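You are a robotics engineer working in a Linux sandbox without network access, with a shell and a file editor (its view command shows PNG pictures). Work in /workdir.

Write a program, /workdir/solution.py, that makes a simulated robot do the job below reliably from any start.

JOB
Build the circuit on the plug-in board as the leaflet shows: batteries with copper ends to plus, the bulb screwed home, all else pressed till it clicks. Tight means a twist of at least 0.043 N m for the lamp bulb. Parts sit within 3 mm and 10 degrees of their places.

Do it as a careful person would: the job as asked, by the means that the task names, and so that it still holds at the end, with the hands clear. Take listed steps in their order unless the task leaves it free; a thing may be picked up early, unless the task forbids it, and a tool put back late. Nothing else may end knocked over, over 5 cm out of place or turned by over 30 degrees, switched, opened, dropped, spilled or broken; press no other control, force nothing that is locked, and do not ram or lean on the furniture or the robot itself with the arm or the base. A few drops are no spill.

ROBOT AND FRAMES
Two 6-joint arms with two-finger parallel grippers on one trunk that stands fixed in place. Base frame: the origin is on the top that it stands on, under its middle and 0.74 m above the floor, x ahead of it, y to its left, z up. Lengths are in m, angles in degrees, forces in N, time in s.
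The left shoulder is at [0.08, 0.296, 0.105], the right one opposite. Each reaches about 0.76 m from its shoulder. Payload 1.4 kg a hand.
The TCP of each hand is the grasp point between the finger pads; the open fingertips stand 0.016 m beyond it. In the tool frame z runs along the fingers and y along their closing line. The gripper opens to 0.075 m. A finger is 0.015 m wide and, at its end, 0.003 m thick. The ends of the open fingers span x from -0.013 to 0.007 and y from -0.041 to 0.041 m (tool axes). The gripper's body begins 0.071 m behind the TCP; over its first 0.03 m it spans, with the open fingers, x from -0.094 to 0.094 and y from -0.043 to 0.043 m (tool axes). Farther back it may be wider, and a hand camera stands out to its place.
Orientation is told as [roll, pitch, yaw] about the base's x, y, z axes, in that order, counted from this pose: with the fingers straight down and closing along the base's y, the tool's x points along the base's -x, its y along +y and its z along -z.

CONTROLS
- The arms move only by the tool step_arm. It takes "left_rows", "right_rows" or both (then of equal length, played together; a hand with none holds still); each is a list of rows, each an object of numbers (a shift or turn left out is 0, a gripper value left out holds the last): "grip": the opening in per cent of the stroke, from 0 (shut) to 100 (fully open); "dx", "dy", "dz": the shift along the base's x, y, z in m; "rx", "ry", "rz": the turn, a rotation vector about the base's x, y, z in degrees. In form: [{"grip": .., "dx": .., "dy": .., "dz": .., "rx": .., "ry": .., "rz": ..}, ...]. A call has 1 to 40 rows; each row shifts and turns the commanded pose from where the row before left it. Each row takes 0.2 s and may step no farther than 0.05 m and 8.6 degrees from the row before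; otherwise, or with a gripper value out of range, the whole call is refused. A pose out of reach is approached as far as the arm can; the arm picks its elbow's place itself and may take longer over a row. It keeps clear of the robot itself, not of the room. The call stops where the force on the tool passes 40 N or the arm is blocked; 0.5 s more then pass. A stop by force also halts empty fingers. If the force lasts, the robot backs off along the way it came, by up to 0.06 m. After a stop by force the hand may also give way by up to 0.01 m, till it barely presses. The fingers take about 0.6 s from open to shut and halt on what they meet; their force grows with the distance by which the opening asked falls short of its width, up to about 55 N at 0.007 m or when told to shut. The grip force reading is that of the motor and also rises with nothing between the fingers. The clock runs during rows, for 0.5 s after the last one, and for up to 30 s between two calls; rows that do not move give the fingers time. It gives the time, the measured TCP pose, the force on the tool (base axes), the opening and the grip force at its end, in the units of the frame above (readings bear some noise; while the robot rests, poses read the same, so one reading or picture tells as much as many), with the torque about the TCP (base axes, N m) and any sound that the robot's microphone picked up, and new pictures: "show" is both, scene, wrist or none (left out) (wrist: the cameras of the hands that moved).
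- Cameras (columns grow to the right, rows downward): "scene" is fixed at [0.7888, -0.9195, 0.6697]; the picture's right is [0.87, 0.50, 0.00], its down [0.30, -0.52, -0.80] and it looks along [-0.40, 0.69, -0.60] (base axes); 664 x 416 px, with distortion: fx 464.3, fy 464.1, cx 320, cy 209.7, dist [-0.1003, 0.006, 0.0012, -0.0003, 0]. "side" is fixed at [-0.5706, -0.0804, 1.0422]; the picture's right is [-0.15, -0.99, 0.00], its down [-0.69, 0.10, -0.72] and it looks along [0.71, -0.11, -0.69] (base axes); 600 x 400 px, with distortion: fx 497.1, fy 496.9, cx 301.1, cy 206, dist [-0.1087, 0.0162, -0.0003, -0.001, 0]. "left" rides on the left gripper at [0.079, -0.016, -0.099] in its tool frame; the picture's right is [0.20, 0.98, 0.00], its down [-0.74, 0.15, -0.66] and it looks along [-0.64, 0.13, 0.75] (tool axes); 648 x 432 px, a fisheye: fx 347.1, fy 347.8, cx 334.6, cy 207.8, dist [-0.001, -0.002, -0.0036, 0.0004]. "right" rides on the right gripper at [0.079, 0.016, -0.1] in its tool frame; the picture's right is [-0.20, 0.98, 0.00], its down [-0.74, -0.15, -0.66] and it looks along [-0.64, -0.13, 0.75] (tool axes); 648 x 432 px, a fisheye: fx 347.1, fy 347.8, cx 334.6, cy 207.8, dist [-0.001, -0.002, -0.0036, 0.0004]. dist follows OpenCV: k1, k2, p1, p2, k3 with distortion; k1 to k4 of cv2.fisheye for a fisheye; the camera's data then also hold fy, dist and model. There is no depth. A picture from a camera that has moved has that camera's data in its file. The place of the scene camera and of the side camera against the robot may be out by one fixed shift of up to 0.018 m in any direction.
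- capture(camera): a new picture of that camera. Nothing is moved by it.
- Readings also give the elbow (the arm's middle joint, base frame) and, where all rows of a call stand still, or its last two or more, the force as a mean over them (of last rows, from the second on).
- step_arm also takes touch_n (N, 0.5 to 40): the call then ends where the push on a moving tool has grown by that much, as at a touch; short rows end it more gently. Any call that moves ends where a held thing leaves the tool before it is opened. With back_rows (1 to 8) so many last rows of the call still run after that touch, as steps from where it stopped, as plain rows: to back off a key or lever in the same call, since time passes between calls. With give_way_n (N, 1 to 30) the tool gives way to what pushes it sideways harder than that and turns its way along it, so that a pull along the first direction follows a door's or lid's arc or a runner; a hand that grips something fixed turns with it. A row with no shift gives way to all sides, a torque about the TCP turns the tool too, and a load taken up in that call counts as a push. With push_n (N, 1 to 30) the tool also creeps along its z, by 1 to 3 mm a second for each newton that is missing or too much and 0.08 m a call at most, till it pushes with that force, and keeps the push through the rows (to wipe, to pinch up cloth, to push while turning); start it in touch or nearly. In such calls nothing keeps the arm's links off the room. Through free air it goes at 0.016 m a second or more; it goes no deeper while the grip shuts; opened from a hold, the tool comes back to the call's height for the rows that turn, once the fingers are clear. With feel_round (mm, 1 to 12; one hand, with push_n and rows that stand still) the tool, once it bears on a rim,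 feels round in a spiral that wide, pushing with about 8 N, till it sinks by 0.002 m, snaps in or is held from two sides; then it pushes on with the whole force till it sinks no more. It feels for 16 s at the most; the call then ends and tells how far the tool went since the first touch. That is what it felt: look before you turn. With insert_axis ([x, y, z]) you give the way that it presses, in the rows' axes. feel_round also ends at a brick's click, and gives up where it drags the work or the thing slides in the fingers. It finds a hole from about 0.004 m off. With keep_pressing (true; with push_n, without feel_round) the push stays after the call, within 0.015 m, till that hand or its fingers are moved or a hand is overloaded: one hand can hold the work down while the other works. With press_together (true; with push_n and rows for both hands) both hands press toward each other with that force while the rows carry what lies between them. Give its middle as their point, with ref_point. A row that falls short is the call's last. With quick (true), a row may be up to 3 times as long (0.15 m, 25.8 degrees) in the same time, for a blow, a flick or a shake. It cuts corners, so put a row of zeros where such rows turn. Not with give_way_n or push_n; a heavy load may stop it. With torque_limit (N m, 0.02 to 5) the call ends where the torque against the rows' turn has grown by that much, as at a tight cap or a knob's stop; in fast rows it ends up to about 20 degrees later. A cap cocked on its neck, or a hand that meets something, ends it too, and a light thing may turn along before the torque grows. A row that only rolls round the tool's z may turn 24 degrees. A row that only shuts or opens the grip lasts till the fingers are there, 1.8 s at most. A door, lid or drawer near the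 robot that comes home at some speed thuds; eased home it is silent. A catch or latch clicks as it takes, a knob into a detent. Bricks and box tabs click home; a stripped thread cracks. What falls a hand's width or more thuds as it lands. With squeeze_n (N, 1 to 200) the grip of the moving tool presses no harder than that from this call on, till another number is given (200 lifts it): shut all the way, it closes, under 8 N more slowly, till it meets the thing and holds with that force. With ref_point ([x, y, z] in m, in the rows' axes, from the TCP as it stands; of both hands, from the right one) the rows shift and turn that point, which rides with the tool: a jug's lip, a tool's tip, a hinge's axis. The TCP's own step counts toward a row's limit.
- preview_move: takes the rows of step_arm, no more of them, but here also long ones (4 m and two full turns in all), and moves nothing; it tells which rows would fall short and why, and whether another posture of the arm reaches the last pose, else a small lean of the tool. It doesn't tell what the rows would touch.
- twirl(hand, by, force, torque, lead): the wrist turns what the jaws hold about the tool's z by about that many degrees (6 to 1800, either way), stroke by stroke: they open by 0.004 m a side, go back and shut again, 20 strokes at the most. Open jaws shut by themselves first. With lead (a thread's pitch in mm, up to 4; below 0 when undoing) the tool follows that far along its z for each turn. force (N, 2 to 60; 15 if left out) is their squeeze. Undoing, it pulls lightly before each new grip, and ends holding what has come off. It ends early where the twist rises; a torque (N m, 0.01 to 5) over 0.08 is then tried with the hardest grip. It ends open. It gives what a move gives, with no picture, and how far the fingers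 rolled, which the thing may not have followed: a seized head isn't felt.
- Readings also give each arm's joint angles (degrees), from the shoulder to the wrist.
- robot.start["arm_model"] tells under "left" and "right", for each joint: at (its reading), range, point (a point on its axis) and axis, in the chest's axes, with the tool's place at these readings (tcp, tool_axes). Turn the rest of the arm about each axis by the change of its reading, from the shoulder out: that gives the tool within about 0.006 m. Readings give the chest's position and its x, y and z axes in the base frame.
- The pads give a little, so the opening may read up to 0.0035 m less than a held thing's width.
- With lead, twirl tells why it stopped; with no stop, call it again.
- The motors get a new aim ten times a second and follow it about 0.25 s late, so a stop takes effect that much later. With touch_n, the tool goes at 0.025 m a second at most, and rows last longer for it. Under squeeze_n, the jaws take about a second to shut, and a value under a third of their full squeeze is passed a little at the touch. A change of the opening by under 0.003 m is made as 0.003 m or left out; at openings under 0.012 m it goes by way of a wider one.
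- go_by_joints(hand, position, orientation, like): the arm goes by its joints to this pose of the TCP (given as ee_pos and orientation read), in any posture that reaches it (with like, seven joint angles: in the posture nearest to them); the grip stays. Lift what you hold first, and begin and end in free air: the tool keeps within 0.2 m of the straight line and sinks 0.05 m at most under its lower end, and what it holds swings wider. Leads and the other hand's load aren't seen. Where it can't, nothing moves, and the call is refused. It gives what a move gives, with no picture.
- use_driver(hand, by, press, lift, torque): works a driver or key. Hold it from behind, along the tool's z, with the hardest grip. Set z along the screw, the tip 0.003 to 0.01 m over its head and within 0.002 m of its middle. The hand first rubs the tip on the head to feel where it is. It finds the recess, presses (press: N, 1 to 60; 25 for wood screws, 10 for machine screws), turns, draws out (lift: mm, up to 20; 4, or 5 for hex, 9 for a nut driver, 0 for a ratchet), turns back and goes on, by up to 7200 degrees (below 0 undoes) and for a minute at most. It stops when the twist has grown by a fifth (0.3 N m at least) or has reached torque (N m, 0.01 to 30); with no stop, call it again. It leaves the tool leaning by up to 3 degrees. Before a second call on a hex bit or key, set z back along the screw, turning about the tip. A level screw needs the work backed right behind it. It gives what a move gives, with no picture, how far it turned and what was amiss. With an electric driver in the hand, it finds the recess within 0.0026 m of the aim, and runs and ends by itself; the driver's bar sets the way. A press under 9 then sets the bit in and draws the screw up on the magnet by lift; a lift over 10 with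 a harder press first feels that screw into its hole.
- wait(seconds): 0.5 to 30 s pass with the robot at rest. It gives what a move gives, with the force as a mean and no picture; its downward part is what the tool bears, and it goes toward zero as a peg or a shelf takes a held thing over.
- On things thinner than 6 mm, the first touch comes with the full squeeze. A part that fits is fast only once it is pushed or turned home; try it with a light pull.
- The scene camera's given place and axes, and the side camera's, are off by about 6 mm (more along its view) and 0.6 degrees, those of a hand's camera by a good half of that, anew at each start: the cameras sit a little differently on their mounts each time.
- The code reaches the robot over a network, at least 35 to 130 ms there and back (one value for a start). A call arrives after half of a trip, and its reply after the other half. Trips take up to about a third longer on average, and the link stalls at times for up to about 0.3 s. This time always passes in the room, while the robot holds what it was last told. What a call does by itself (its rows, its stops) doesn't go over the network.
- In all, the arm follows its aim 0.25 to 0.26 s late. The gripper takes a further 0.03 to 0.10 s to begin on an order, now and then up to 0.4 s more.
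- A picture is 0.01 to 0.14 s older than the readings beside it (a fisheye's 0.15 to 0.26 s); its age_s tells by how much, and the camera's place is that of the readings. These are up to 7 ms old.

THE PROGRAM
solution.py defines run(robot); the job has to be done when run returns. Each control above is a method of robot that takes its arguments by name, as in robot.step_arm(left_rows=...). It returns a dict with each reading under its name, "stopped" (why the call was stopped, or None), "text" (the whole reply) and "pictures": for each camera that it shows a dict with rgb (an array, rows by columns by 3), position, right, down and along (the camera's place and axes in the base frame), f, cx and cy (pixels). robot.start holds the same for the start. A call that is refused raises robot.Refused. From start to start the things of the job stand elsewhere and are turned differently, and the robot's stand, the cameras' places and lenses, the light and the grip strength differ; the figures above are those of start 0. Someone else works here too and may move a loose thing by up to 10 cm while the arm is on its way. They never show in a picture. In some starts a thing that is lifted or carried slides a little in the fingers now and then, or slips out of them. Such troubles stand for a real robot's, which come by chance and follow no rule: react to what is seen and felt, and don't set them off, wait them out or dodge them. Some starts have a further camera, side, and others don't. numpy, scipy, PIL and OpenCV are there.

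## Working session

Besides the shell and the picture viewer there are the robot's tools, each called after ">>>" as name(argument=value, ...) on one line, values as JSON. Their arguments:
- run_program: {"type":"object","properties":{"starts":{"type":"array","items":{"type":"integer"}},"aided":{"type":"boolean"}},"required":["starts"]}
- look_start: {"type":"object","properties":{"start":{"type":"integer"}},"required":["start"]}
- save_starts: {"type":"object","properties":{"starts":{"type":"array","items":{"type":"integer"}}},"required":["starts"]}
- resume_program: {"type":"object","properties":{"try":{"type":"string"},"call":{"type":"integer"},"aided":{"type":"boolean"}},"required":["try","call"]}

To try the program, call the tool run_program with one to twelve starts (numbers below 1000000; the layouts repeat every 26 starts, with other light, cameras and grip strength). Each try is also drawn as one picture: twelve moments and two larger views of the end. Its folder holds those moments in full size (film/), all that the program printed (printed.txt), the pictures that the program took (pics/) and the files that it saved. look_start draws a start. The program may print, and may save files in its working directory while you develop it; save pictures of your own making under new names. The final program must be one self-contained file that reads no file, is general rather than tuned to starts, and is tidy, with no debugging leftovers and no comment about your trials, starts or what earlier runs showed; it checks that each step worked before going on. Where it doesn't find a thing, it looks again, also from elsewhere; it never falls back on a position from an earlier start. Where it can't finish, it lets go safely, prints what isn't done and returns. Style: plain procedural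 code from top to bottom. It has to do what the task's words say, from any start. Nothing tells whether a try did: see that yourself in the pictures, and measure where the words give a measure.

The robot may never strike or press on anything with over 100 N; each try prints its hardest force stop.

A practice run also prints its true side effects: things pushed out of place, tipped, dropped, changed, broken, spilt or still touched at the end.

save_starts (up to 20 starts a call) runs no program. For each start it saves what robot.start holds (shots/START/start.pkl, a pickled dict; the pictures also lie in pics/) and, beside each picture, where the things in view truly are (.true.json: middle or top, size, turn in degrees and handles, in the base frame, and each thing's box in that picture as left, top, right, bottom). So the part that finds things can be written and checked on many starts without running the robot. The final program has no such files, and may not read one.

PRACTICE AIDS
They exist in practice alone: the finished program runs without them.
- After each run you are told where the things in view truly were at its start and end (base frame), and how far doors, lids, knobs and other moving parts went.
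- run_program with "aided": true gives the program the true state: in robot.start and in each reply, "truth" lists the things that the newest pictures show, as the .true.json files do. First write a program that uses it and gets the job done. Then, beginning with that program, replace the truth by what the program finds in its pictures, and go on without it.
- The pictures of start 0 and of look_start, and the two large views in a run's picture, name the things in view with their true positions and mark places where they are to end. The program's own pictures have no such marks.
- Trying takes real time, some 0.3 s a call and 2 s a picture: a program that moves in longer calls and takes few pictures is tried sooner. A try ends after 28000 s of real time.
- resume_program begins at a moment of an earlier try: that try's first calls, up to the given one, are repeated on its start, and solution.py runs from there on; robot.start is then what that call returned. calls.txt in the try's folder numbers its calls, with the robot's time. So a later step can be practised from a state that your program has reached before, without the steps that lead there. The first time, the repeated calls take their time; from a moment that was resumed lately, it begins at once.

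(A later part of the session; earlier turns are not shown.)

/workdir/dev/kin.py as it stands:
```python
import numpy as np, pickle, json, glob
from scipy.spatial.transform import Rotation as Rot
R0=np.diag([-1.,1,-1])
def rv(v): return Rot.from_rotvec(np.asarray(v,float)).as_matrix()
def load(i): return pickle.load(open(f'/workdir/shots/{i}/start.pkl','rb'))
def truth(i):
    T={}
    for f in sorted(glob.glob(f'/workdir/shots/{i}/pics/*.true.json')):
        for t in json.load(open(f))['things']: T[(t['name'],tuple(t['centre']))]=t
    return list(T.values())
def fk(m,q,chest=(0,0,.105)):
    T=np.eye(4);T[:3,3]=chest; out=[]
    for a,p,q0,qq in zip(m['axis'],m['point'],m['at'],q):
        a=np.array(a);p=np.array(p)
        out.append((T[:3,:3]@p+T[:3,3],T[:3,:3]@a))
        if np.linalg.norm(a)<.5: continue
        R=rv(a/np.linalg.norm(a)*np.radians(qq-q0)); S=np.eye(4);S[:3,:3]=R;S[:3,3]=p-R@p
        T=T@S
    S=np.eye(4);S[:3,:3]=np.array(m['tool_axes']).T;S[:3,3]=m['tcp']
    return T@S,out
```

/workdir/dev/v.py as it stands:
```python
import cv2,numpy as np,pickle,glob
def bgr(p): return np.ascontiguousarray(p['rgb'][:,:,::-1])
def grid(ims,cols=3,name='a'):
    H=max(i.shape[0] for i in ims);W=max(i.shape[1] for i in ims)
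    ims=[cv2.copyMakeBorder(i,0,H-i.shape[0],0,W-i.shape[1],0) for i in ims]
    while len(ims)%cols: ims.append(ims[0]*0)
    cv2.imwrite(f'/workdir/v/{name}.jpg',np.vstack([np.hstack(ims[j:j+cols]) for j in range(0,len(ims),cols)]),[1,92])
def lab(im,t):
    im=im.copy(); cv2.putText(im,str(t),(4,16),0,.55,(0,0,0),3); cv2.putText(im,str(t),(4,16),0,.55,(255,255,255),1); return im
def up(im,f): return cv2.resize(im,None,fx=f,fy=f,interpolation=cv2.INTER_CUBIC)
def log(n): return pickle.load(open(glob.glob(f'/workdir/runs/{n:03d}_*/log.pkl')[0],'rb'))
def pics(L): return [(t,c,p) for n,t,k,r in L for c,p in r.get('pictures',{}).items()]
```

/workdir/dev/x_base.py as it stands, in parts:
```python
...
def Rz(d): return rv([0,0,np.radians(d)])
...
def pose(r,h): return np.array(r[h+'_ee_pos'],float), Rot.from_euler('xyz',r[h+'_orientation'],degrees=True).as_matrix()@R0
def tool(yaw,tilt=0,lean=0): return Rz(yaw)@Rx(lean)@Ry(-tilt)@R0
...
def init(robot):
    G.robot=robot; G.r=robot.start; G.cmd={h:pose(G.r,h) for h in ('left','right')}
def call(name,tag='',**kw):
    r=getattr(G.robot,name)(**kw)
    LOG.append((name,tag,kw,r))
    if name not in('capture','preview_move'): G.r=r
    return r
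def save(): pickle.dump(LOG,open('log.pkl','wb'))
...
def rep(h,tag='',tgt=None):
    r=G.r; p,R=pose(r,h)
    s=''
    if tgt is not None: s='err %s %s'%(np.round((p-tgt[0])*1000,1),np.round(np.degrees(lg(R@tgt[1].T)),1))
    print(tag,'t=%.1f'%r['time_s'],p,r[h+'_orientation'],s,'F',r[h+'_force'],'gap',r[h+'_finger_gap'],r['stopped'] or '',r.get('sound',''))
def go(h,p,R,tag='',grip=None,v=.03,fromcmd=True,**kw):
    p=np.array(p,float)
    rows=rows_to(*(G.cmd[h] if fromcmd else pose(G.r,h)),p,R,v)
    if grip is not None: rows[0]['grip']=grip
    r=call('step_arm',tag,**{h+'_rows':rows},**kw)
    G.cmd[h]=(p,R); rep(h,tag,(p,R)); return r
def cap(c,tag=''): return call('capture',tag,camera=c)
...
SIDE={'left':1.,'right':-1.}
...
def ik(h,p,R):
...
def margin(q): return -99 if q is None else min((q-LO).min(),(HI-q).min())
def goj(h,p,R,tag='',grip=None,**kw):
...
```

View /workdir/v/a.jpg

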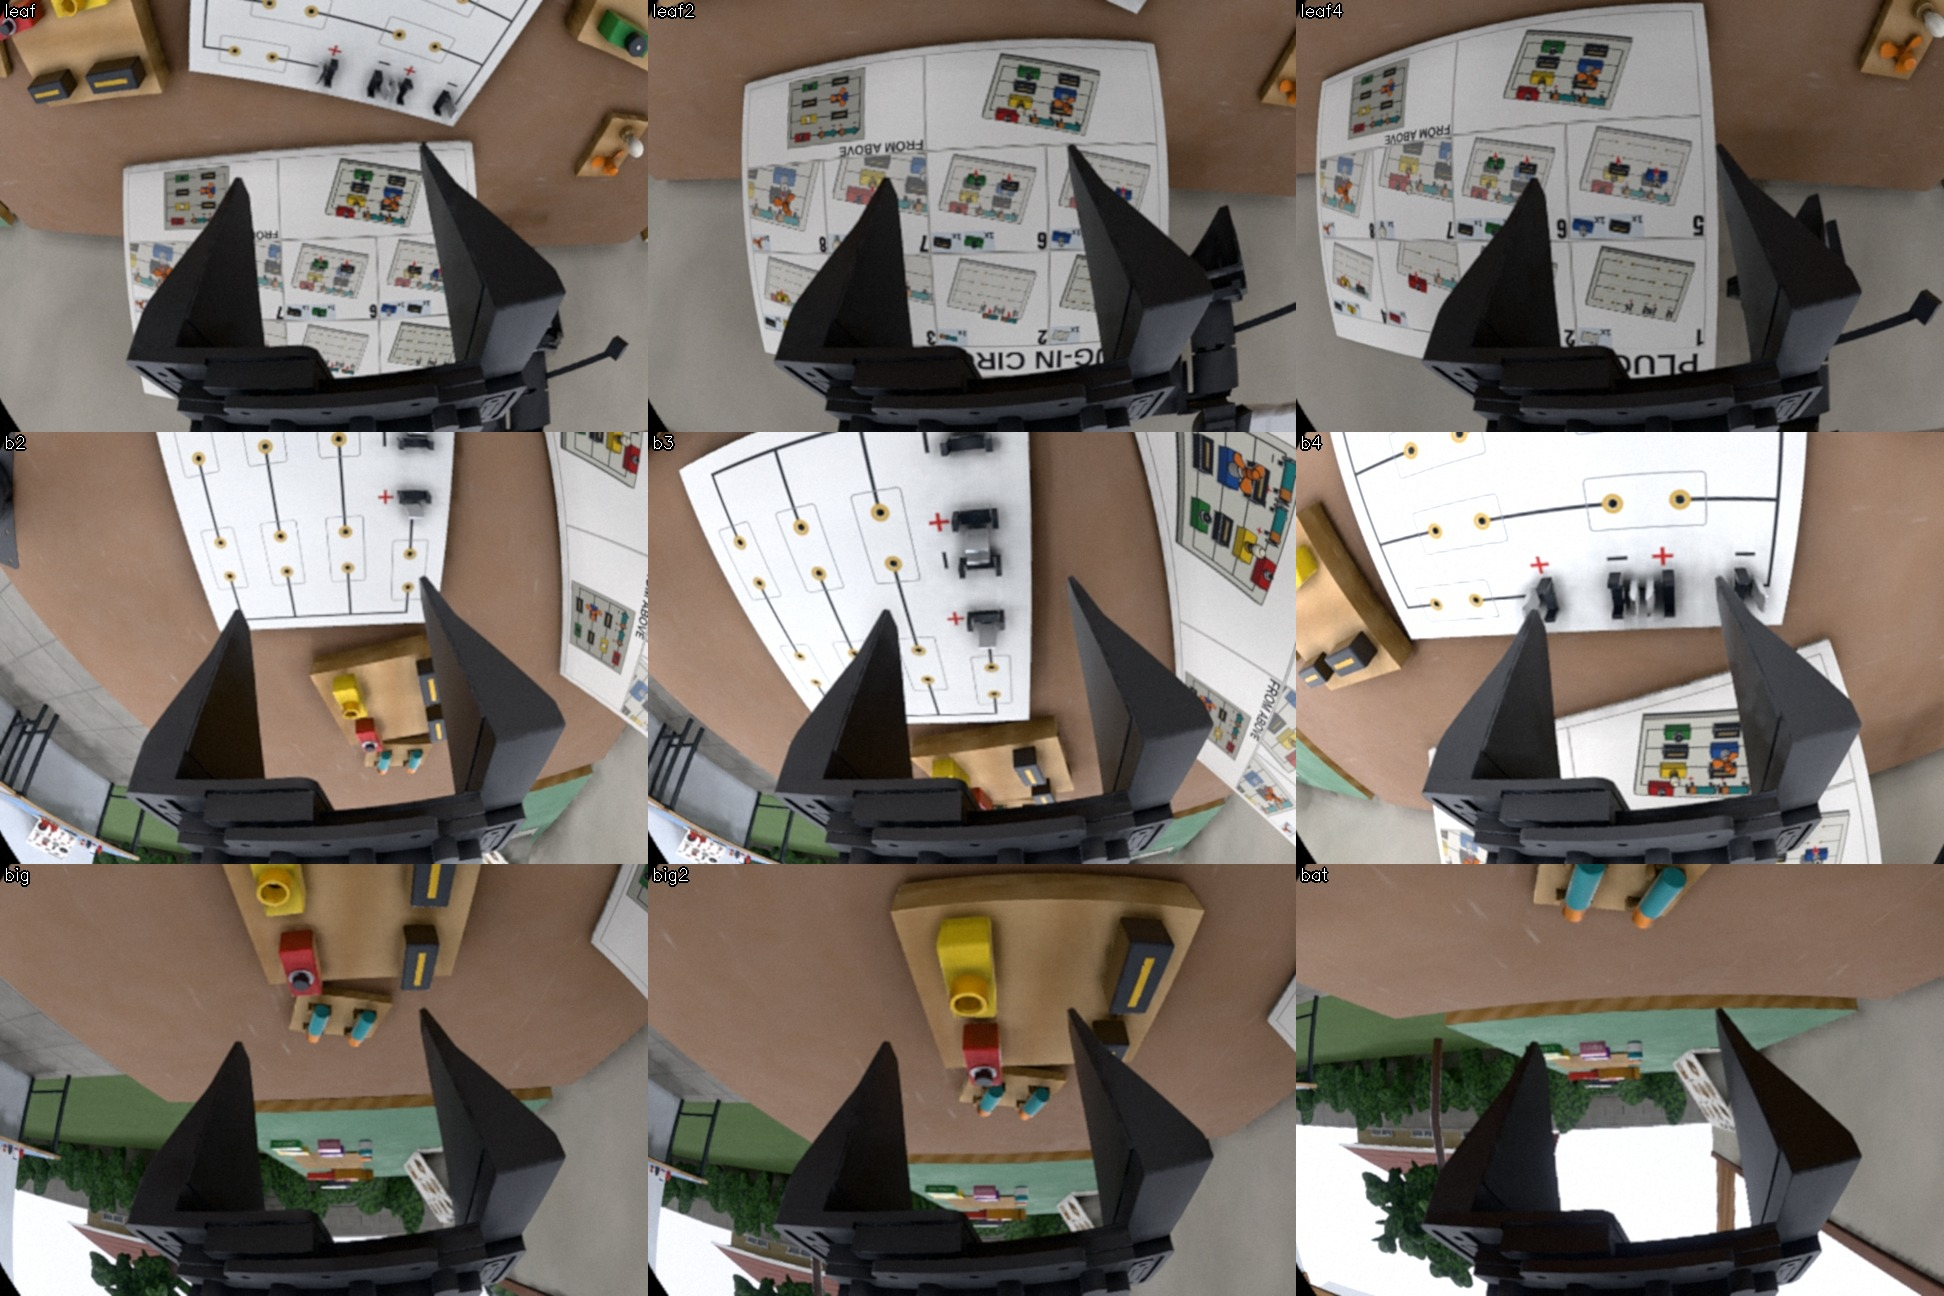

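View /workdir/v/b.jpg

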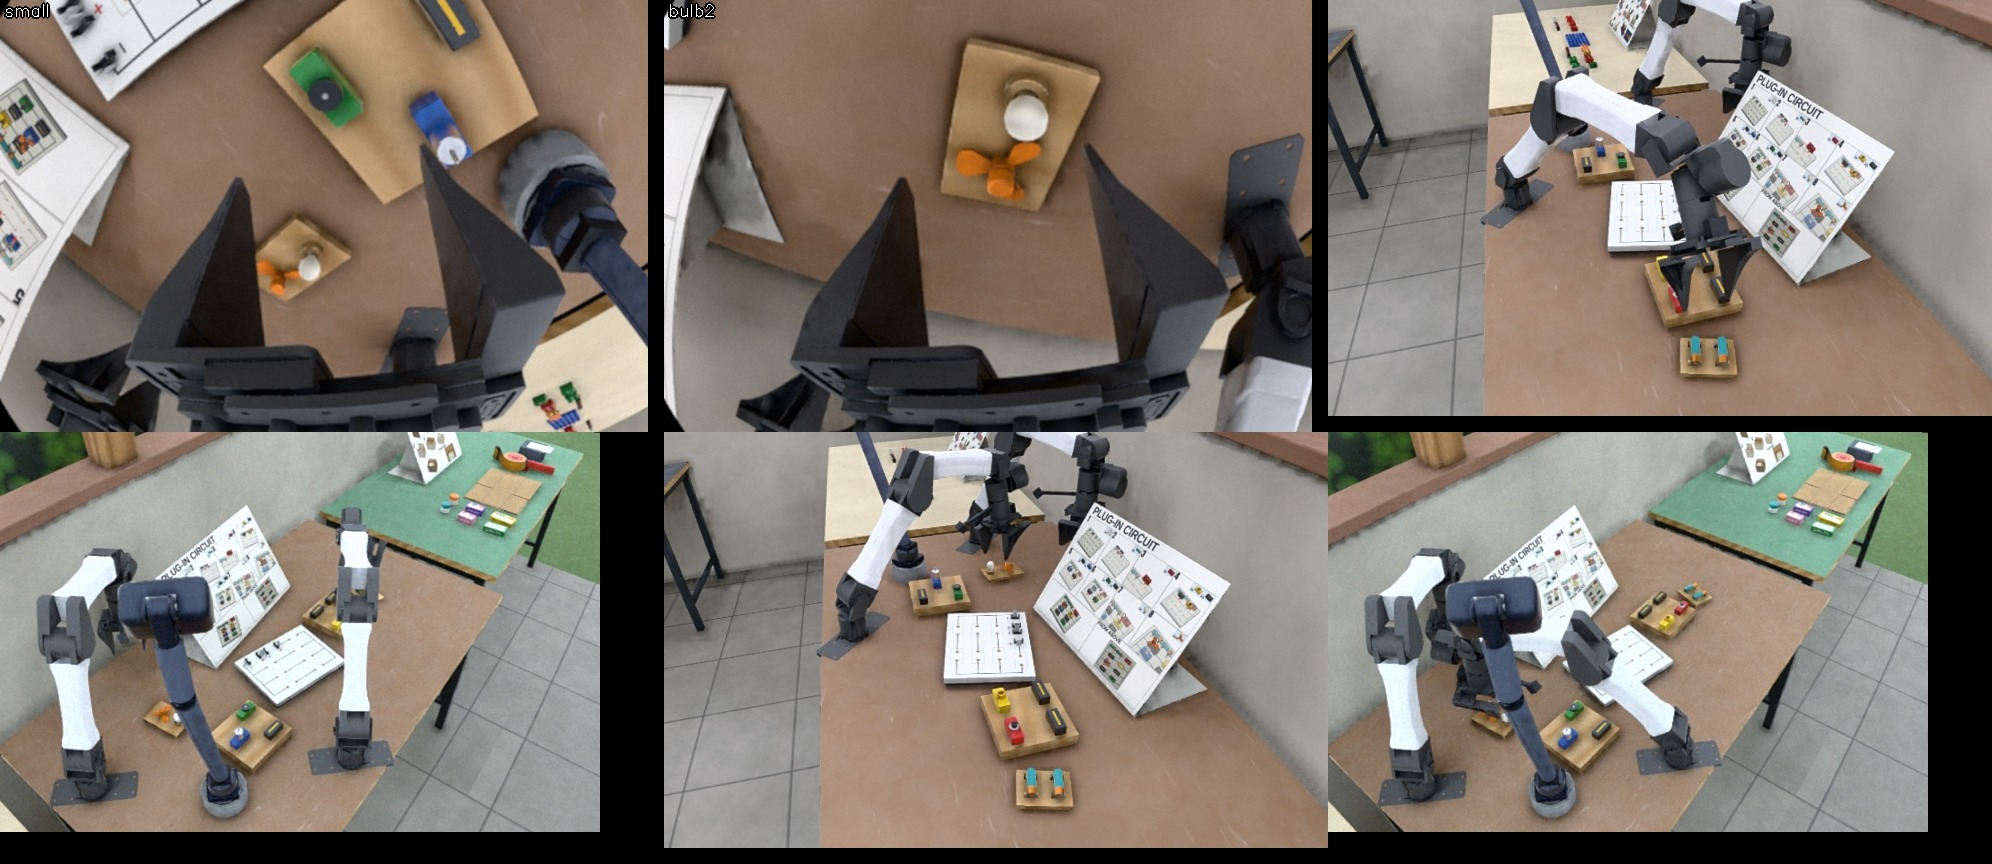

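```bash
cd /workdir/dev; python3 -c "
from v import *
P=pics(log(5))
d={t:bgr(p) for t,c,p in P if c=='right'}
s=cv2.imread('../shots/14/pics/000_right.png')
r=lambda i:i[::-1,::-1]
grid([up(r(s[90:260,230:430]),4),up(r(d['leaf4'][15:275,170:430]),3),up(d['b3'][0:280,180:400],3),up(d['b4'][60:230,130:500],2.2)],2)
"
```

```text
(no output)
```

View /workdir/v/a.jpg

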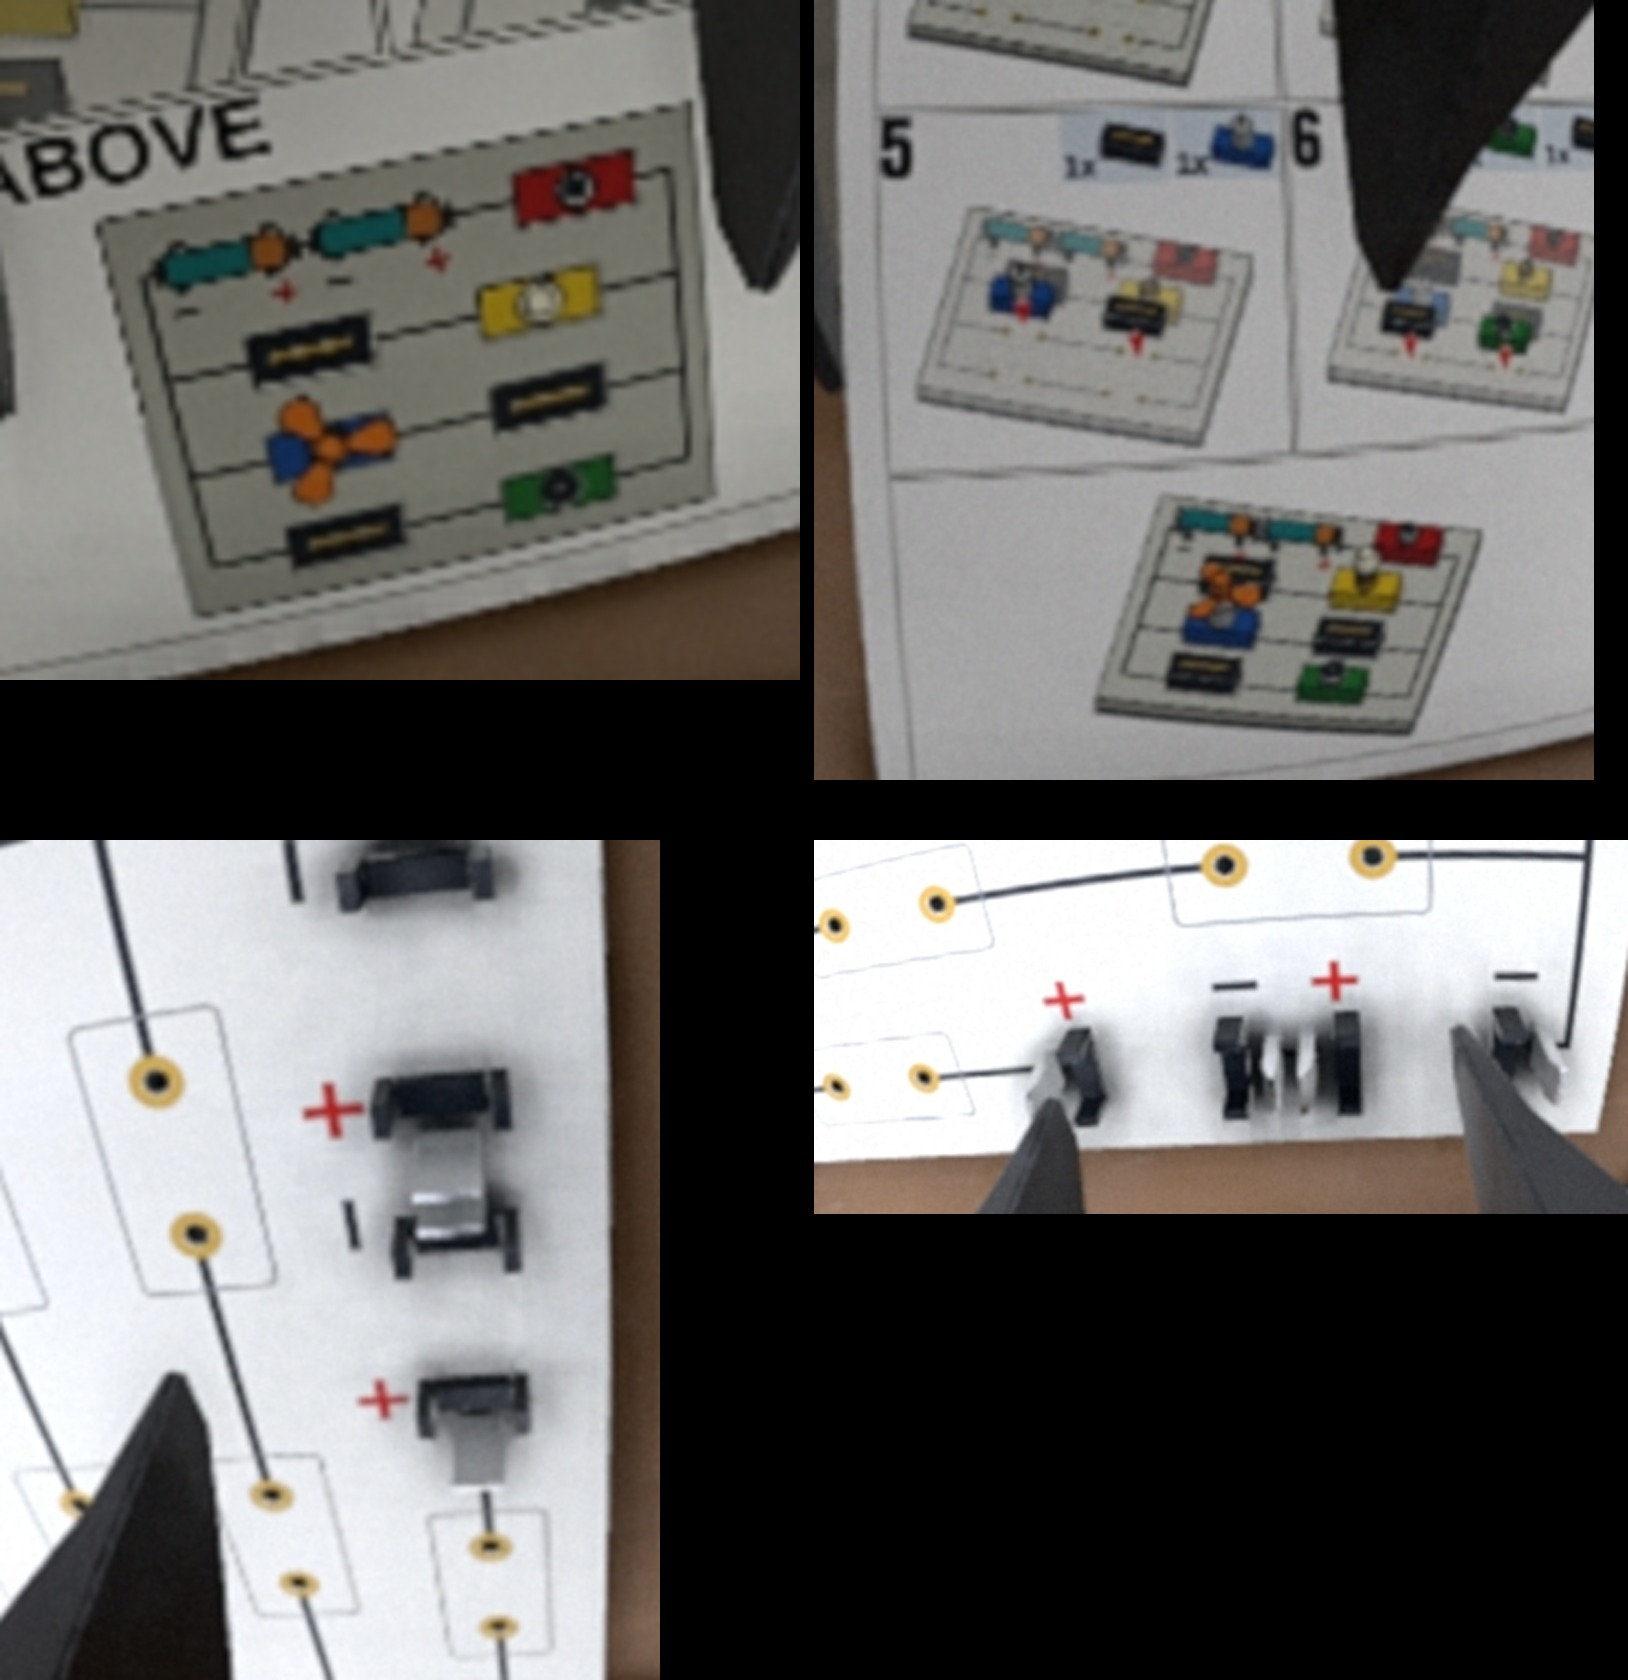

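```bash
cd /workdir
cat > dev/e2.py <<'E'
def view(h,target,az,el,dist,tag,tilt=None):
    # camera looks at target from azimuth az (direction of look), el degrees from vertical
    best=None
    for tl in ([tilt] if tilt is not None else range(-20,50,5)):
        R=tool(az,tl); d=Rz(az)@[np.sin(np.radians(el)),0,-np.cos(np.radians(el))]
        p=np.array(target)-d*dist-R@[.079,-.016*SIDE[h],-.1]
        q=ik(h,p,R)
        off=abs(el-(tl+28))
        if margin(q)>3 and p[2]>target[2]+.045 and p[2]>.085 and (best is None or off<best[0]): best=(off,p,R)
    if best is None: print(tag,'no view'); return
    goj(h,best[1],best[2],tag); cap(h,tag)
def run(robot):
    init(robot); h='right'
    try:
        goj(h,[.30,-.3,.15],tool(0),'mid')
        B=np.array([.374,-.196,.02])
        for az in (-80,-59,-20,10,31,70,100):
            view(h,B,az,25,.24,'B%d'%az)
        C=B+Rz(-59)@[-.04,.07,.01]
        for az in (-59,-20,31,70,110):
            view(h,C,az,35,.16,'C%d'%az); view(h,C,az,60,.13,'Cl%d'%az)
        goj(h,[.38,-.2,.13],tool(-59),'mid')
        p0=np.array([.38,-.2,.06]); R=tool(-59)
        goj(h,p0,R,'s'); cap(h,'s')
        for ax in range(3):
            for k in (1,2,3,4,5,6,7,8,7,6,5,4,3,2,1,0):
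                p=p0.copy();p[ax]+=k*.001
                go(h,p,R,'s%d_%d'%(ax,k))
                if k in(0,4,8): cap(h,'s%d_%d'%(ax,k))
        for g in (60,30,20,0,100):
            call('step_arm','g',right_rows=[dict(grip=g)]); rep(h,'g'); cap(h,'g%d'%g)
        goj(h,[.38,-.2,.13],tool(0),'mid')
        for n,t in dict(motor=[.127,-.044,.05],buz=[.208,-.064,.04],link=[.142,-.126,.04]).items():
            for az in (0,43,90,133): view(h,t,az,40,.16,n+str(az))
        for n,t in dict(bulb=[.212,.105,.03],prop=[.249,.145,.025]).items():
            for az in (20,52,90,130): view(h,t,az,35,.15,n+str(az)); view(h,t,az,62,.14,n+'l'+str(az))
        goj(h,[.35,-.2,.14],tool(0),'mid')
        for n,t in dict(lamp=[.495,-.36,.04],sw=[.552,-.417,.04]).items():
            for az in (-100,-45,0,45): view(h,t,az,45,.15,n+str(az))
        for az in (-90,-63,-30,0): view(h,[.643,-.483,.02],az,55,.16,'bat'+str(az))
    finally: save()
E
cat dev/x_base.py dev/e2.py > solution.py
```

```text
(no output)
```

>>> run_program(starts=[0])

```text
start 0: the program ran to its end; ended at 156 s after 158 calls; force stops 0; side effects: none; picture: runs/006_start0/film.png
truly, at the start (base frame, m): circuit board middle [0.374, -0.196, 0.02], turned -59.0 degrees; battery middle [0.623, -0.493, 0.023], turned -63.0 degrees; battery middle [0.663, -0.473, 0.023], turned -63.0 degrees; switch block middle [0.552, -0.417, 0.035], turned -45.0 degrees; link block middle [0.142, -0.126, 0.03], turned -47.0 degrees; lamp block middle [0.495, -0.36, 0.036], turned -45.0 degrees; motor block middle [0.127, -0.044, 0.048], turned -47.0 degrees; link block middle [0.552, -0.304, 0.03], turned -45.0 degrees; link block middle [0.609, -0.36, 0.03], turned -45.0 degrees; buzzer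 block middle [0.208, -0.064, 0.035], turned -47.0 degrees; lamp bulb middle [0.212, 0.105, 0.03], turned -38.0 degrees; toy propeller middle [0.249, 0.145, 0.023], turned -38.0 degrees; bulb holder middle [0.234, 0.133, 0.011], turned -38.0 degrees; leaflet middle [0.618, -0.042, 0.133], turned -37.0 degrees; small block holder middle [0.151, -0.07, 0.013], turned -47.0 degrees
truly, at the end (base frame, m): circuit board middle [0.374, -0.196, 0.02], turned -59.0 degrees; battery middle [0.623, -0.493, 0.023], turned -63.0 degrees; battery middle [0.663, -0.473, 0.023], turned -63.0 degrees; switch block middle [0.552, -0.417, 0.035], turned -45.0 degrees; link block middle [0.142, -0.126, 0.03], turned -47.0 degrees; lamp block middle [0.495, -0.36, 0.036], turned -45.0 degrees; motor block middle [0.127, -0.044, 0.048], turned -47.0 degrees; link block middle [0.552, -0.304, 0.03], turned -45.0 degrees; link block middle [0.609, -0.36, 0.03], turned -45.0 degrees; buzzer block middle [0.208, -0.064, 0.035], turned -47.0 degrees; lamp bulb middle [0.212, 0.105, 0.03], turned -38.0 degrees; toy propeller middle [0.249, 0.145, 0.023], turned -38.0 degrees; battery holder middle [0.642, -0.484, 0.011], turned -63.0 degrees; large block holder middle [0.552, -0.36, 0.013], turned -45.0 degrees; bulb holder middle [0.234, 0.133, 0.011], turned -38.0 degrees; leaflet middle [0.618, -0.042, 0.133], turned -37.0 degrees
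 gap 0.075  
bulb20 t=115.6 [0.2398 0.0965 0.0875] [0.1, -19.8, 20.1] err [ 1.3 -1.1  1.6] [0.  0.2 0.1] F [-2.3, -7.6, -2.1] gap 0.075  
bulbl20 no view
bulb52 t=117.4 [0.2376 0.1126 0.0877] [-0.1, -20.0, 52.0] err [-0.8 -0.2  1.8] [-0.1 -0.1 -0. ] F [-2.7, -8.0, -3.7] gap 0.075  
bulbl52 no view
bulb90 t=119.2 [0.23   0.1269 0.0877] [-0.2, -20.0, 89.6] err [ 2.  -0.5  1.8] [-0.  -0.2 -0.5] F [1.7, 6.5, 2.3] gap 0.075  
bulbl90 no view
bulb130 t=121.2 [0.2106 0.1324 0.0878] [-0.5, -19.9, 129.9] err [ 0.7 -0.   1.9] [ 0.2 -0.4 -0.3] F [2.9, 8.5, 1.9] gap 0.075  
bulbl130 no view
prop20 t=125.0 [0.2793 0.1394 0.0925] [0.2, -24.8, 20.3] err [-1.3 -0.1  1.9] [0.1 0.3 0.4] F [-3.3, -7.9, -3.1] gap 0.075  
propl20 no view
prop52 t=127.0 [0.2769 0.1582 0.0917] [-0.1, -24.9, 52.1] err [-1.8  1.1  1.1] [-0.1 -0.   0.1] F [-2.8, -8.8, -2.1] gap 0.075  
propl52 no view
prop90 t=128.8 [0.2644 0.1734 0.0928] [-0.3, -25.3, 90.0] err [-0.6  0.6  2.2] [ 0.3 -0.3 -0.1] F [-0.6, -2.2, -0.3] gap 0.075  
propl90 no view
prop130 t=130.8 [0.2394 0.1801 0.1033] [-0.4, -29.8, 130.2] err [-1.   0.   2.5] [ 0.1 -0.4  0. ] F [-3.7, -6.9, -1.1] gap 0.075  
propl130 no view
mid t=134.9 [ 0.35   -0.1988  0.1393] [0.0, 0.1, 0.2] err [ 0.   1.2 -0.7] [-0.   0.1  0.2] F [0.9, 0.2, -0.2] gap 0.075  
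lamp-100 t=138.2 [ 0.4775 -0.3644  0.0899] [0.1, -24.5, -99.8] err [-0.4  0.5  1.1] [ 0.5 -0.2  0.2] F [-9.4, 1.6, -3.5] gap 0.075  
lamp-45 t=140.5 [ 0.4895 -0.3749  0.0871] [-0.4, -24.9, -44.9] err [ 0.3  1.9 -1.7] [-0.2  0.3 -0.1] F [9.0, -0.8, 1.5] gap 0.075  
lamp0 t=142.5 [ 0.5013 -0.3757  0.0893] [0.2, -24.8, -0.3] err [-1.5  0.3  0.5] [ 0.2  0.2 -0.2] F [-7.1, 1.7, -2.2] gap 0.075  
lamp45 t=144.4 [ 0.5107 -0.3653  0.0895] [-0.1, -25.0, 44.9] err [-1.1  0.5  0.7] [-0.1 -0.1 -0.1] F [-8.2, 1.4, -2.2] gap 0.075  
sw-100 no view
sw-45 t=147.6 [ 0.5465 -0.4328  0.0895] [-0.1, -25.0, -44.5] err [0.3 1.  0.7] [-0.1  0.1  0.5] F [8.4, -1.8, 2.6] gap 0.075  
sw0 t=149.6 [ 0.559  -0.432   0.0897] [-0.1, -24.9, 0.0] err [-0.8  1.   0.9] [-0.1  0.1 -0. ] F [-11.6, 2.4, -3.3] gap 0.075  
sw45 t=151.6 [ 0.5745 -0.4158  0.1121] [-0.6, -35.0, 45.2] err [-0.1  1.2  2.6] [-0.3 -0.3 -0.1] F [-8.9, 3.1, -2.2] gap 0.075  
bat-90 no view
bat-63 no view
bat-30 t=154.6 [ 0.6279 -0.4948  0.0846] [-0.1, -39.5, -29.7] err [-1.7 -1.1 -1.3] [0.2 0.5 0.2] F [-8.3, 2.2, -2.5] gap 0.075  
bat0 t=156.1 [ 0.6367 -0.4983  0.0888] [-0.1, -40.3, -0.2] err [-0.   0.7  2.9] [-0.1 -0.3 -0.3] F [-5.1, 2.6, -1.4] gap 0.075
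```

```bash
cd /workdir/dev; python3 -c "
from v import *
from x_base import *
L=log(6)
P=pics(L); print([t for t,c,p in P])
for ax in range(3):
  print(ax,' '.join('%s:%s'%(t[3:],np.round((pose(r,'right')[0]-[.38,-.2,.06])*1000,1)) for n,t,k,r in L if n=='step_arm' and t.startswith('s%d_'%ax)).replace('  ',' '))
print([(r['right_finger_gap'],r['right_gripper_force']) for n,t,k,r in L if t=='g'])
d={t:bgr(p) for t,c,p in P if c=='right'}
grid([lab(d[t],t) for t in ['B-59','B31','C31','g60','g30','g0','motor43','bulb52','bat0']])
"
```

```text
['B-80', 'B-59', 'B-20', 'B10', 'B31', 'B70', 'B100', 'C-59', 'C-20', 'C31', 'C70', 'C110', 's', 's0_4', 's0_8', 's0_4', 's0_0', 's1_4', 's1_8', 's1_4', 's1_0', 's2_4', 's2_8', 's2_4', 's2_0', 'g60', 'g30', 'g20', 'g0', 'g100', 'motor0', 'motor43', 'motor90', 'motor133', 'buz0', 'buz43', 'buz90', 'buz133', 'link0', 'link43', 'link90', 'link133', 'bulb20', 'bulb52', 'bulb90', 'bulb130', 'prop20', 'prop52', 'prop90', 'prop130', 'lamp-100', 'lamp-45', 'lamp0', 'lamp45', 'sw-45', 'sw0', 'sw45', 'bat-30', 'bat0']
0 1:[-0.4 1.8 1.1] 2:[0.8 1.9 0.6] 3:[2. 1.8 0.3] 4:[3.4 1.7 0.8] 5:[3.5 1.7 0.9] 6:[4.9 1.7 0.2] 7:[5.7 1.3 0.8] 8:[7. 0.8 0. ] 7:[6.8 1.2 0. ] 6:[6.7 1.9 0.2] 5:[ 6.1 0.7 -0.5] 4:[ 5.  0.7 -0.5] 3:[ 3.4 0.3 -0.5] 2:[ 1.6 1.1 -0.8] 1:[ 0.4 0.4 -0.8] 0:[-0.7 0.3 -0.5]
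1 1:[-0.9 1.1 -0.6] 2:[-0.9 1.7 -0.6] 3:[-0.3 2.1 0. ] 4:[0.5 3.8 0.6] 5:[0.1 5.2 0.8] 6:[-0.1 5.5 0.8] 7:[0. 6.6 0.8] 8:[-0.1 7.6 1. ] 7:[0.1 7.5 1. ] 6:[0. 6.9 1. ] 5:[0.3 6.6 0.9] 4:[0.2 5.8 1.1] 3:[0.5 4.4 0.9] 2:[0.8 3.6 0.7] 1:[0.9 2.8 0.9] 0:[0.4 1.3 0.3]
2 1:[0.3 1.3 0.3] 2:[-0.1 1.1 0.7] 3:[-0.2 1.2 0.7] 4:[-0.9 0.9 1.7] 5:[-0.9 1.6 3.2] 6:[-1.  1.2 3.5] 7:[-0.7 0.6 5.1] 8:[-1.2 1.  5.5] 7:[-1.  1.1 5.7] 6:[-0.7 1.1 5. ] 5:[-0.7 0.9 5.1] 4:[0.1 0.7 5.1] 3:[0.7 0.4 4.4] 2:[0.2 0.4 3.2] 1:[0.3 1. 2.9] 0:[-0.6 0.2 1. ]
[(0.045, 0.0), (0.023, 0.1), (0.015, 0.0), (0.0, 42.6), (0.075, 0.1)]
```

View /workdir/v/a.jpg

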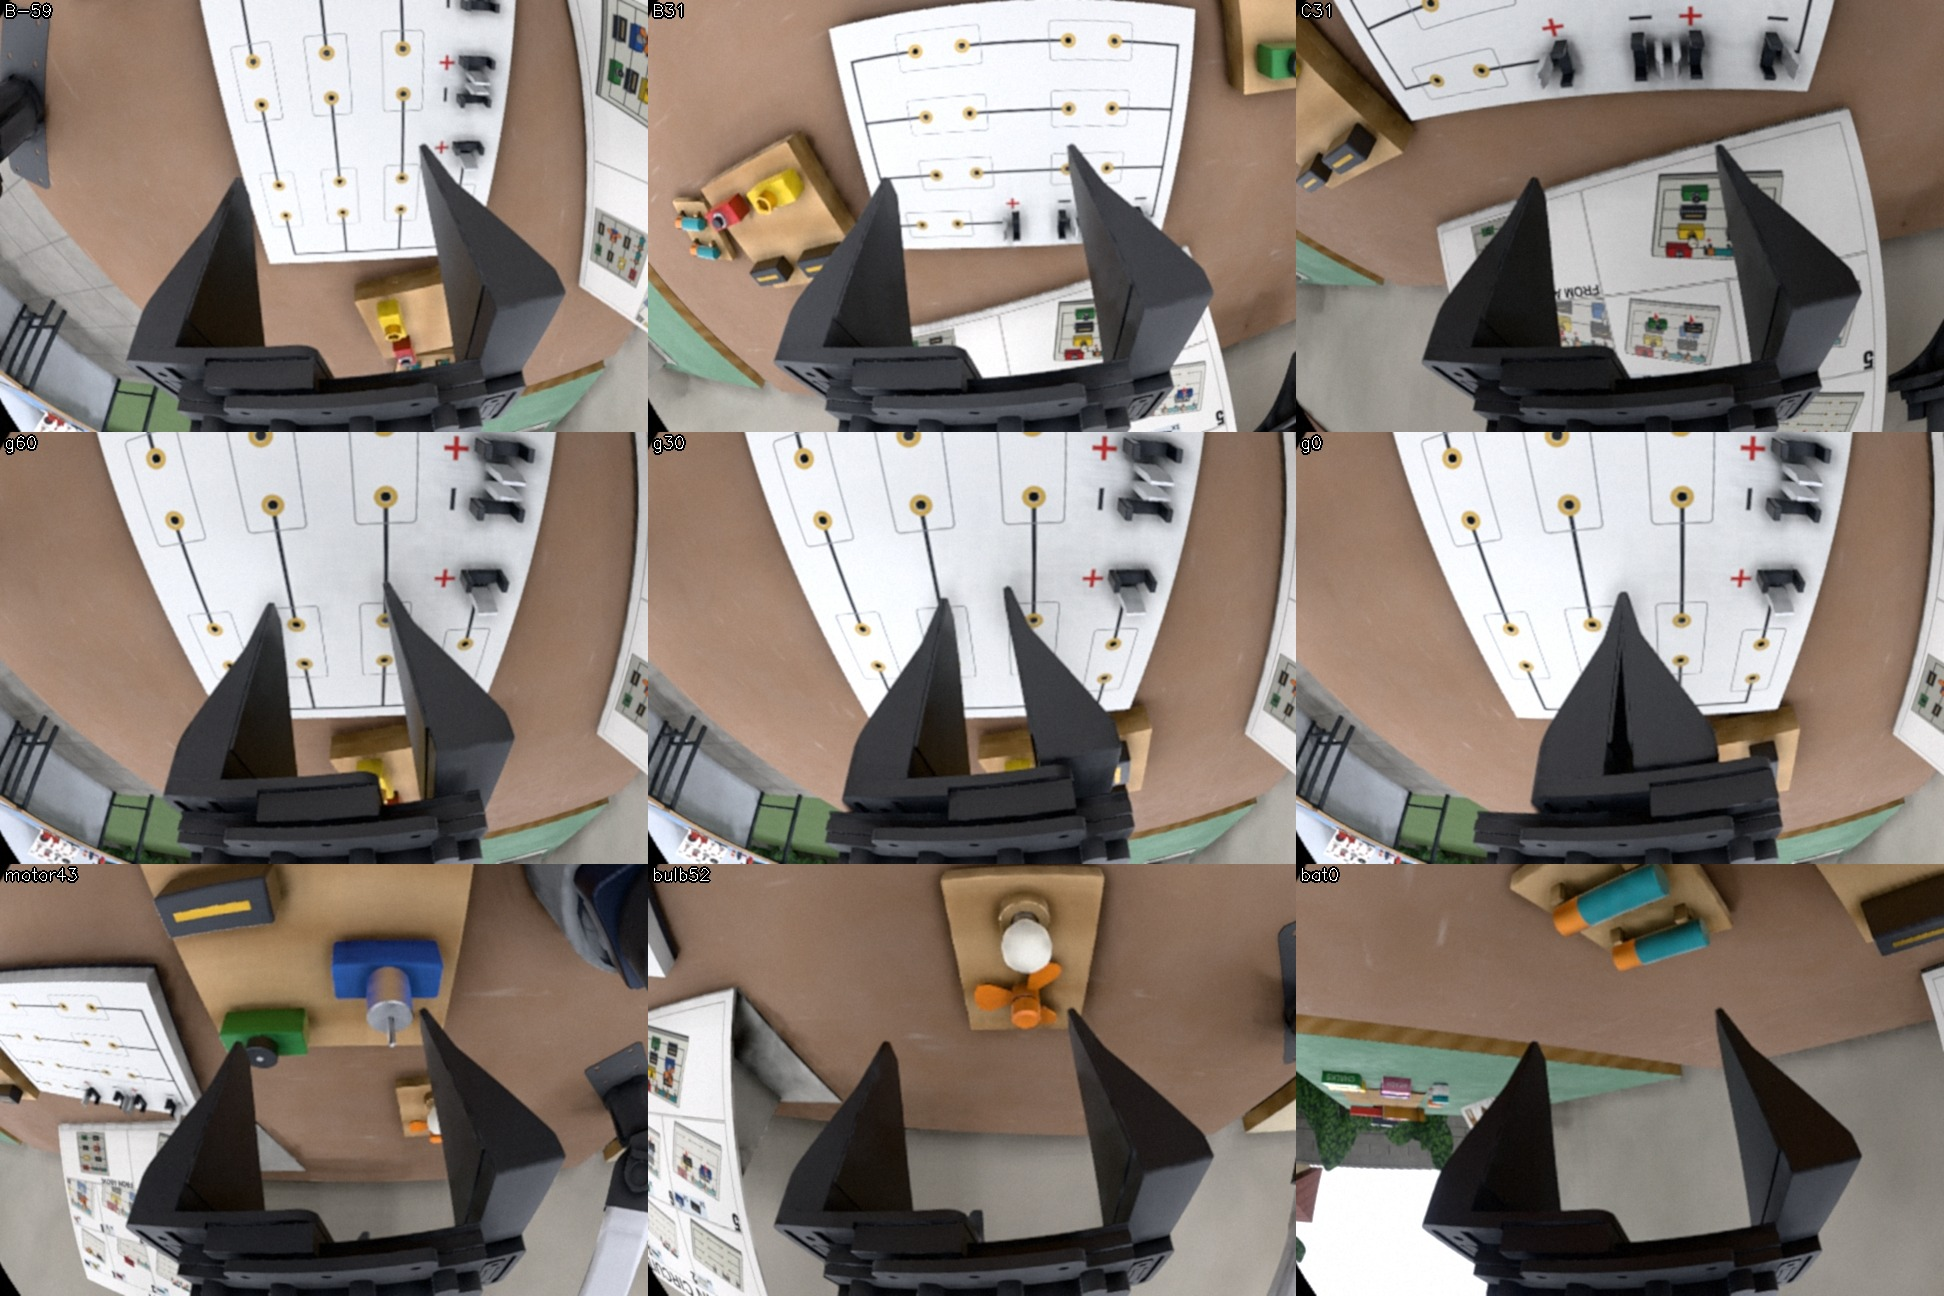

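```bash
cd /workdir/dev; cat > cam.py <<'E'
import numpy as np, cv2
from scipy.spatial.transform import Rotation as Rot
def T_(R=np.eye(3),p=(0,0,0)):
    T=np.eye(4);T[:3,:3]=R;T[:3,3]=p;return T
def inv(T): return T_(T[:3,:3].T,-T[:3,:3].T@T[:3,3])
def ap(T,P): return np.asarray(P,float)@T[:3,:3].T+T[:3,3]
def tw(x): return T_(Rot.from_rotvec(x[3:6]).as_matrix(),x[:3])
def untw(T): return np.r_[T[:3,3],Rot.from_matrix(T[:3,:3]).as_rotvec()]
def campose(p):
    u,_,v=np.linalg.svd(np.c_[p['right'],p['down'],p['along']]); return T_(u@v,p['position'])
def proj(p,P):
    P=np.asarray(P,float); k=p['dist']
    if p['model']=='fisheye':
        r=np.hypot(P[...,0],P[...,1])+1e-12; t=np.arctan2(r,P[...,2]); t2=t*t
        s=t*(1+t2*(k[0]+t2*(k[1]+t2*(k[2]+t2*k[3]))))/r; x,y=P[...,0]*s,P[...,1]*s
    else:
        x,y=P[...,0]/P[...,2],P[...,1]/P[...,2]; r=x*x+y*y; s=1+r*(k[0]+r*(k[1]+r*k[4]))
        x,y=x*s+2*k[2]*x*y+k[3]*(r+2*x*x),y*s+k[2]*(r+2*y*y)+2*k[3]*x*y
    return np.stack([x*p['f']+p['cx'],y*p['fy']+p['cy']],-1)
def rays(p,uv):
    uv=np.asarray(uv,float).reshape(-1,1,2); K=np.array([[p['f'],0,p['cx']],[0,p['fy'],p['cy']],[0,0,1]])
    xy=(cv2.fisheye.undistortPoints if p['model']=='fisheye' else cv2.undistortPoints)(uv,K,np.array(p['dist'],float))[:,0]
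    d=np.c_[xy,np.ones(len(xy))]; return d/np.linalg.norm(d,axis=1)[:,None]
def onplane(p,C,uv,z):
    d=rays(p,uv)@C[:3,:3].T; return C[:3,3]+d*((z-C[2,3])/d[:,2])[:,None]
def rectify(p,C,x0,x1,y0,y1,z,res):
    X,Y=np.meshgrid(np.arange(x0,x1,res),np.arange(y1,y0,-res)); uv=proj(p,ap(inv(C),np.stack([X,Y,X*0+z],-1))).astype('f4')
    return cv2.remap(np.ascontiguousarray(p['rgb'][:,:,::-1]),uv[...,0],uv[...,1],cv2.INTER_CUBIC)
def rings(p):
    im=p['rgb'].astype('f4'); y=(im[...,0]+im[...,1])/2-im[...,2]
    m=((y>35)&(im[...,1]>.72*im[...,0])&(im[...,0]>120)).astype('u1'); m=cv2.morphologyEx(m,cv2.MORPH_CLOSE,np.ones((3,3)))
    cs,hi=cv2.findContours(m,cv2.RETR_EXTERNAL,cv2.CHAIN_APPROX_NONE); out=[]
    for c in cs:
        A=cv2.contourArea(c)
        if not 25<A<900: continue
        x,yy,w,h=cv2.boundingRect(c)
        if x<3 or yy<3 or x+w>644 or yy+h>428: continue
        sub=im[yy-3:yy+h+3,x-3:x+w+3]; bd=np.r_[sub[0],sub[-1],sub[:,0],sub[:,-1]]
        if (bd.min(1)>130).mean()<.75: continue
        mk=np.zeros(m.shape,'u1'); cv2.drawContours(mk,[cv2.convexHull(c)],0,1,-1); mk=cv2.erode(mk,np.ones((3,3)))
        r=im[...,0]; v=r[mk>0]
        if len(v)<5: continue
        wt=np.clip(np.percentile(v,80)*.85-r,0,None)*mk
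        if wt.max()<25: continue
        wt=np.clip(wt-.25*wt.max(),0,None); M=cv2.moments(wt); out.append((M['m10']/M['m00'],M['m01']/M['m00']))
    return np.array(out).reshape(-1,2)
E
python3 -c "
from v import *
from x_base import *
from cam import *
L=log(6); d={t:p for t,c,p in pics(L)}
B=T_(Rz(-59),[.374,-.196,0])
ims=[]
for t in ['B31','B10','B-59']:
    p=d[t]; C=inv(B)@campose(p); uv=rings(p); print(t,np.round(onplane(p,C,uv,.02)[:,:2]*1000,1).tolist())
    ims.append(rectify(p,C,-.15,.15,-.12,.12,.02,.0005))
grid(ims)
"
```

```text
B31 [[86.8, 61.8], [57.8, 66.3], [61.8, 18.7], [32.3, 22.9], [-64.1, 37.0], [56.3, -27.1], [27.0, -23.1], [-69.3, -10.3], [-38.8, -14.4], [50.7, -72.3], [21.5, -69.0], [-74.4, -57.0], [-43.9, -60.7]]
B10 [[88.1, 61.7], [59.0, 66.2], [63.2, 18.5], [34.0, 22.8], [57.6, -27.2], [-62.2, 36.4], [28.7, -23.4], [52.1, -72.5], [-37.0, -14.6], [-67.4, -10.7], [22.9, -69.0], [-42.3, -61.4], [-72.5, -57.5]]
B-59 [[52.4, -73.0], [58.0, -27.8], [63.7, 17.8], [24.0, -70.3], [29.6, -24.7], [35.3, 21.2], [-40.1, -64.0], [-34.6, -17.5], [-29.1, 29.2], [-70.0, -61.1], [-64.6, -14.3], [-59.2, 32.9]]
```

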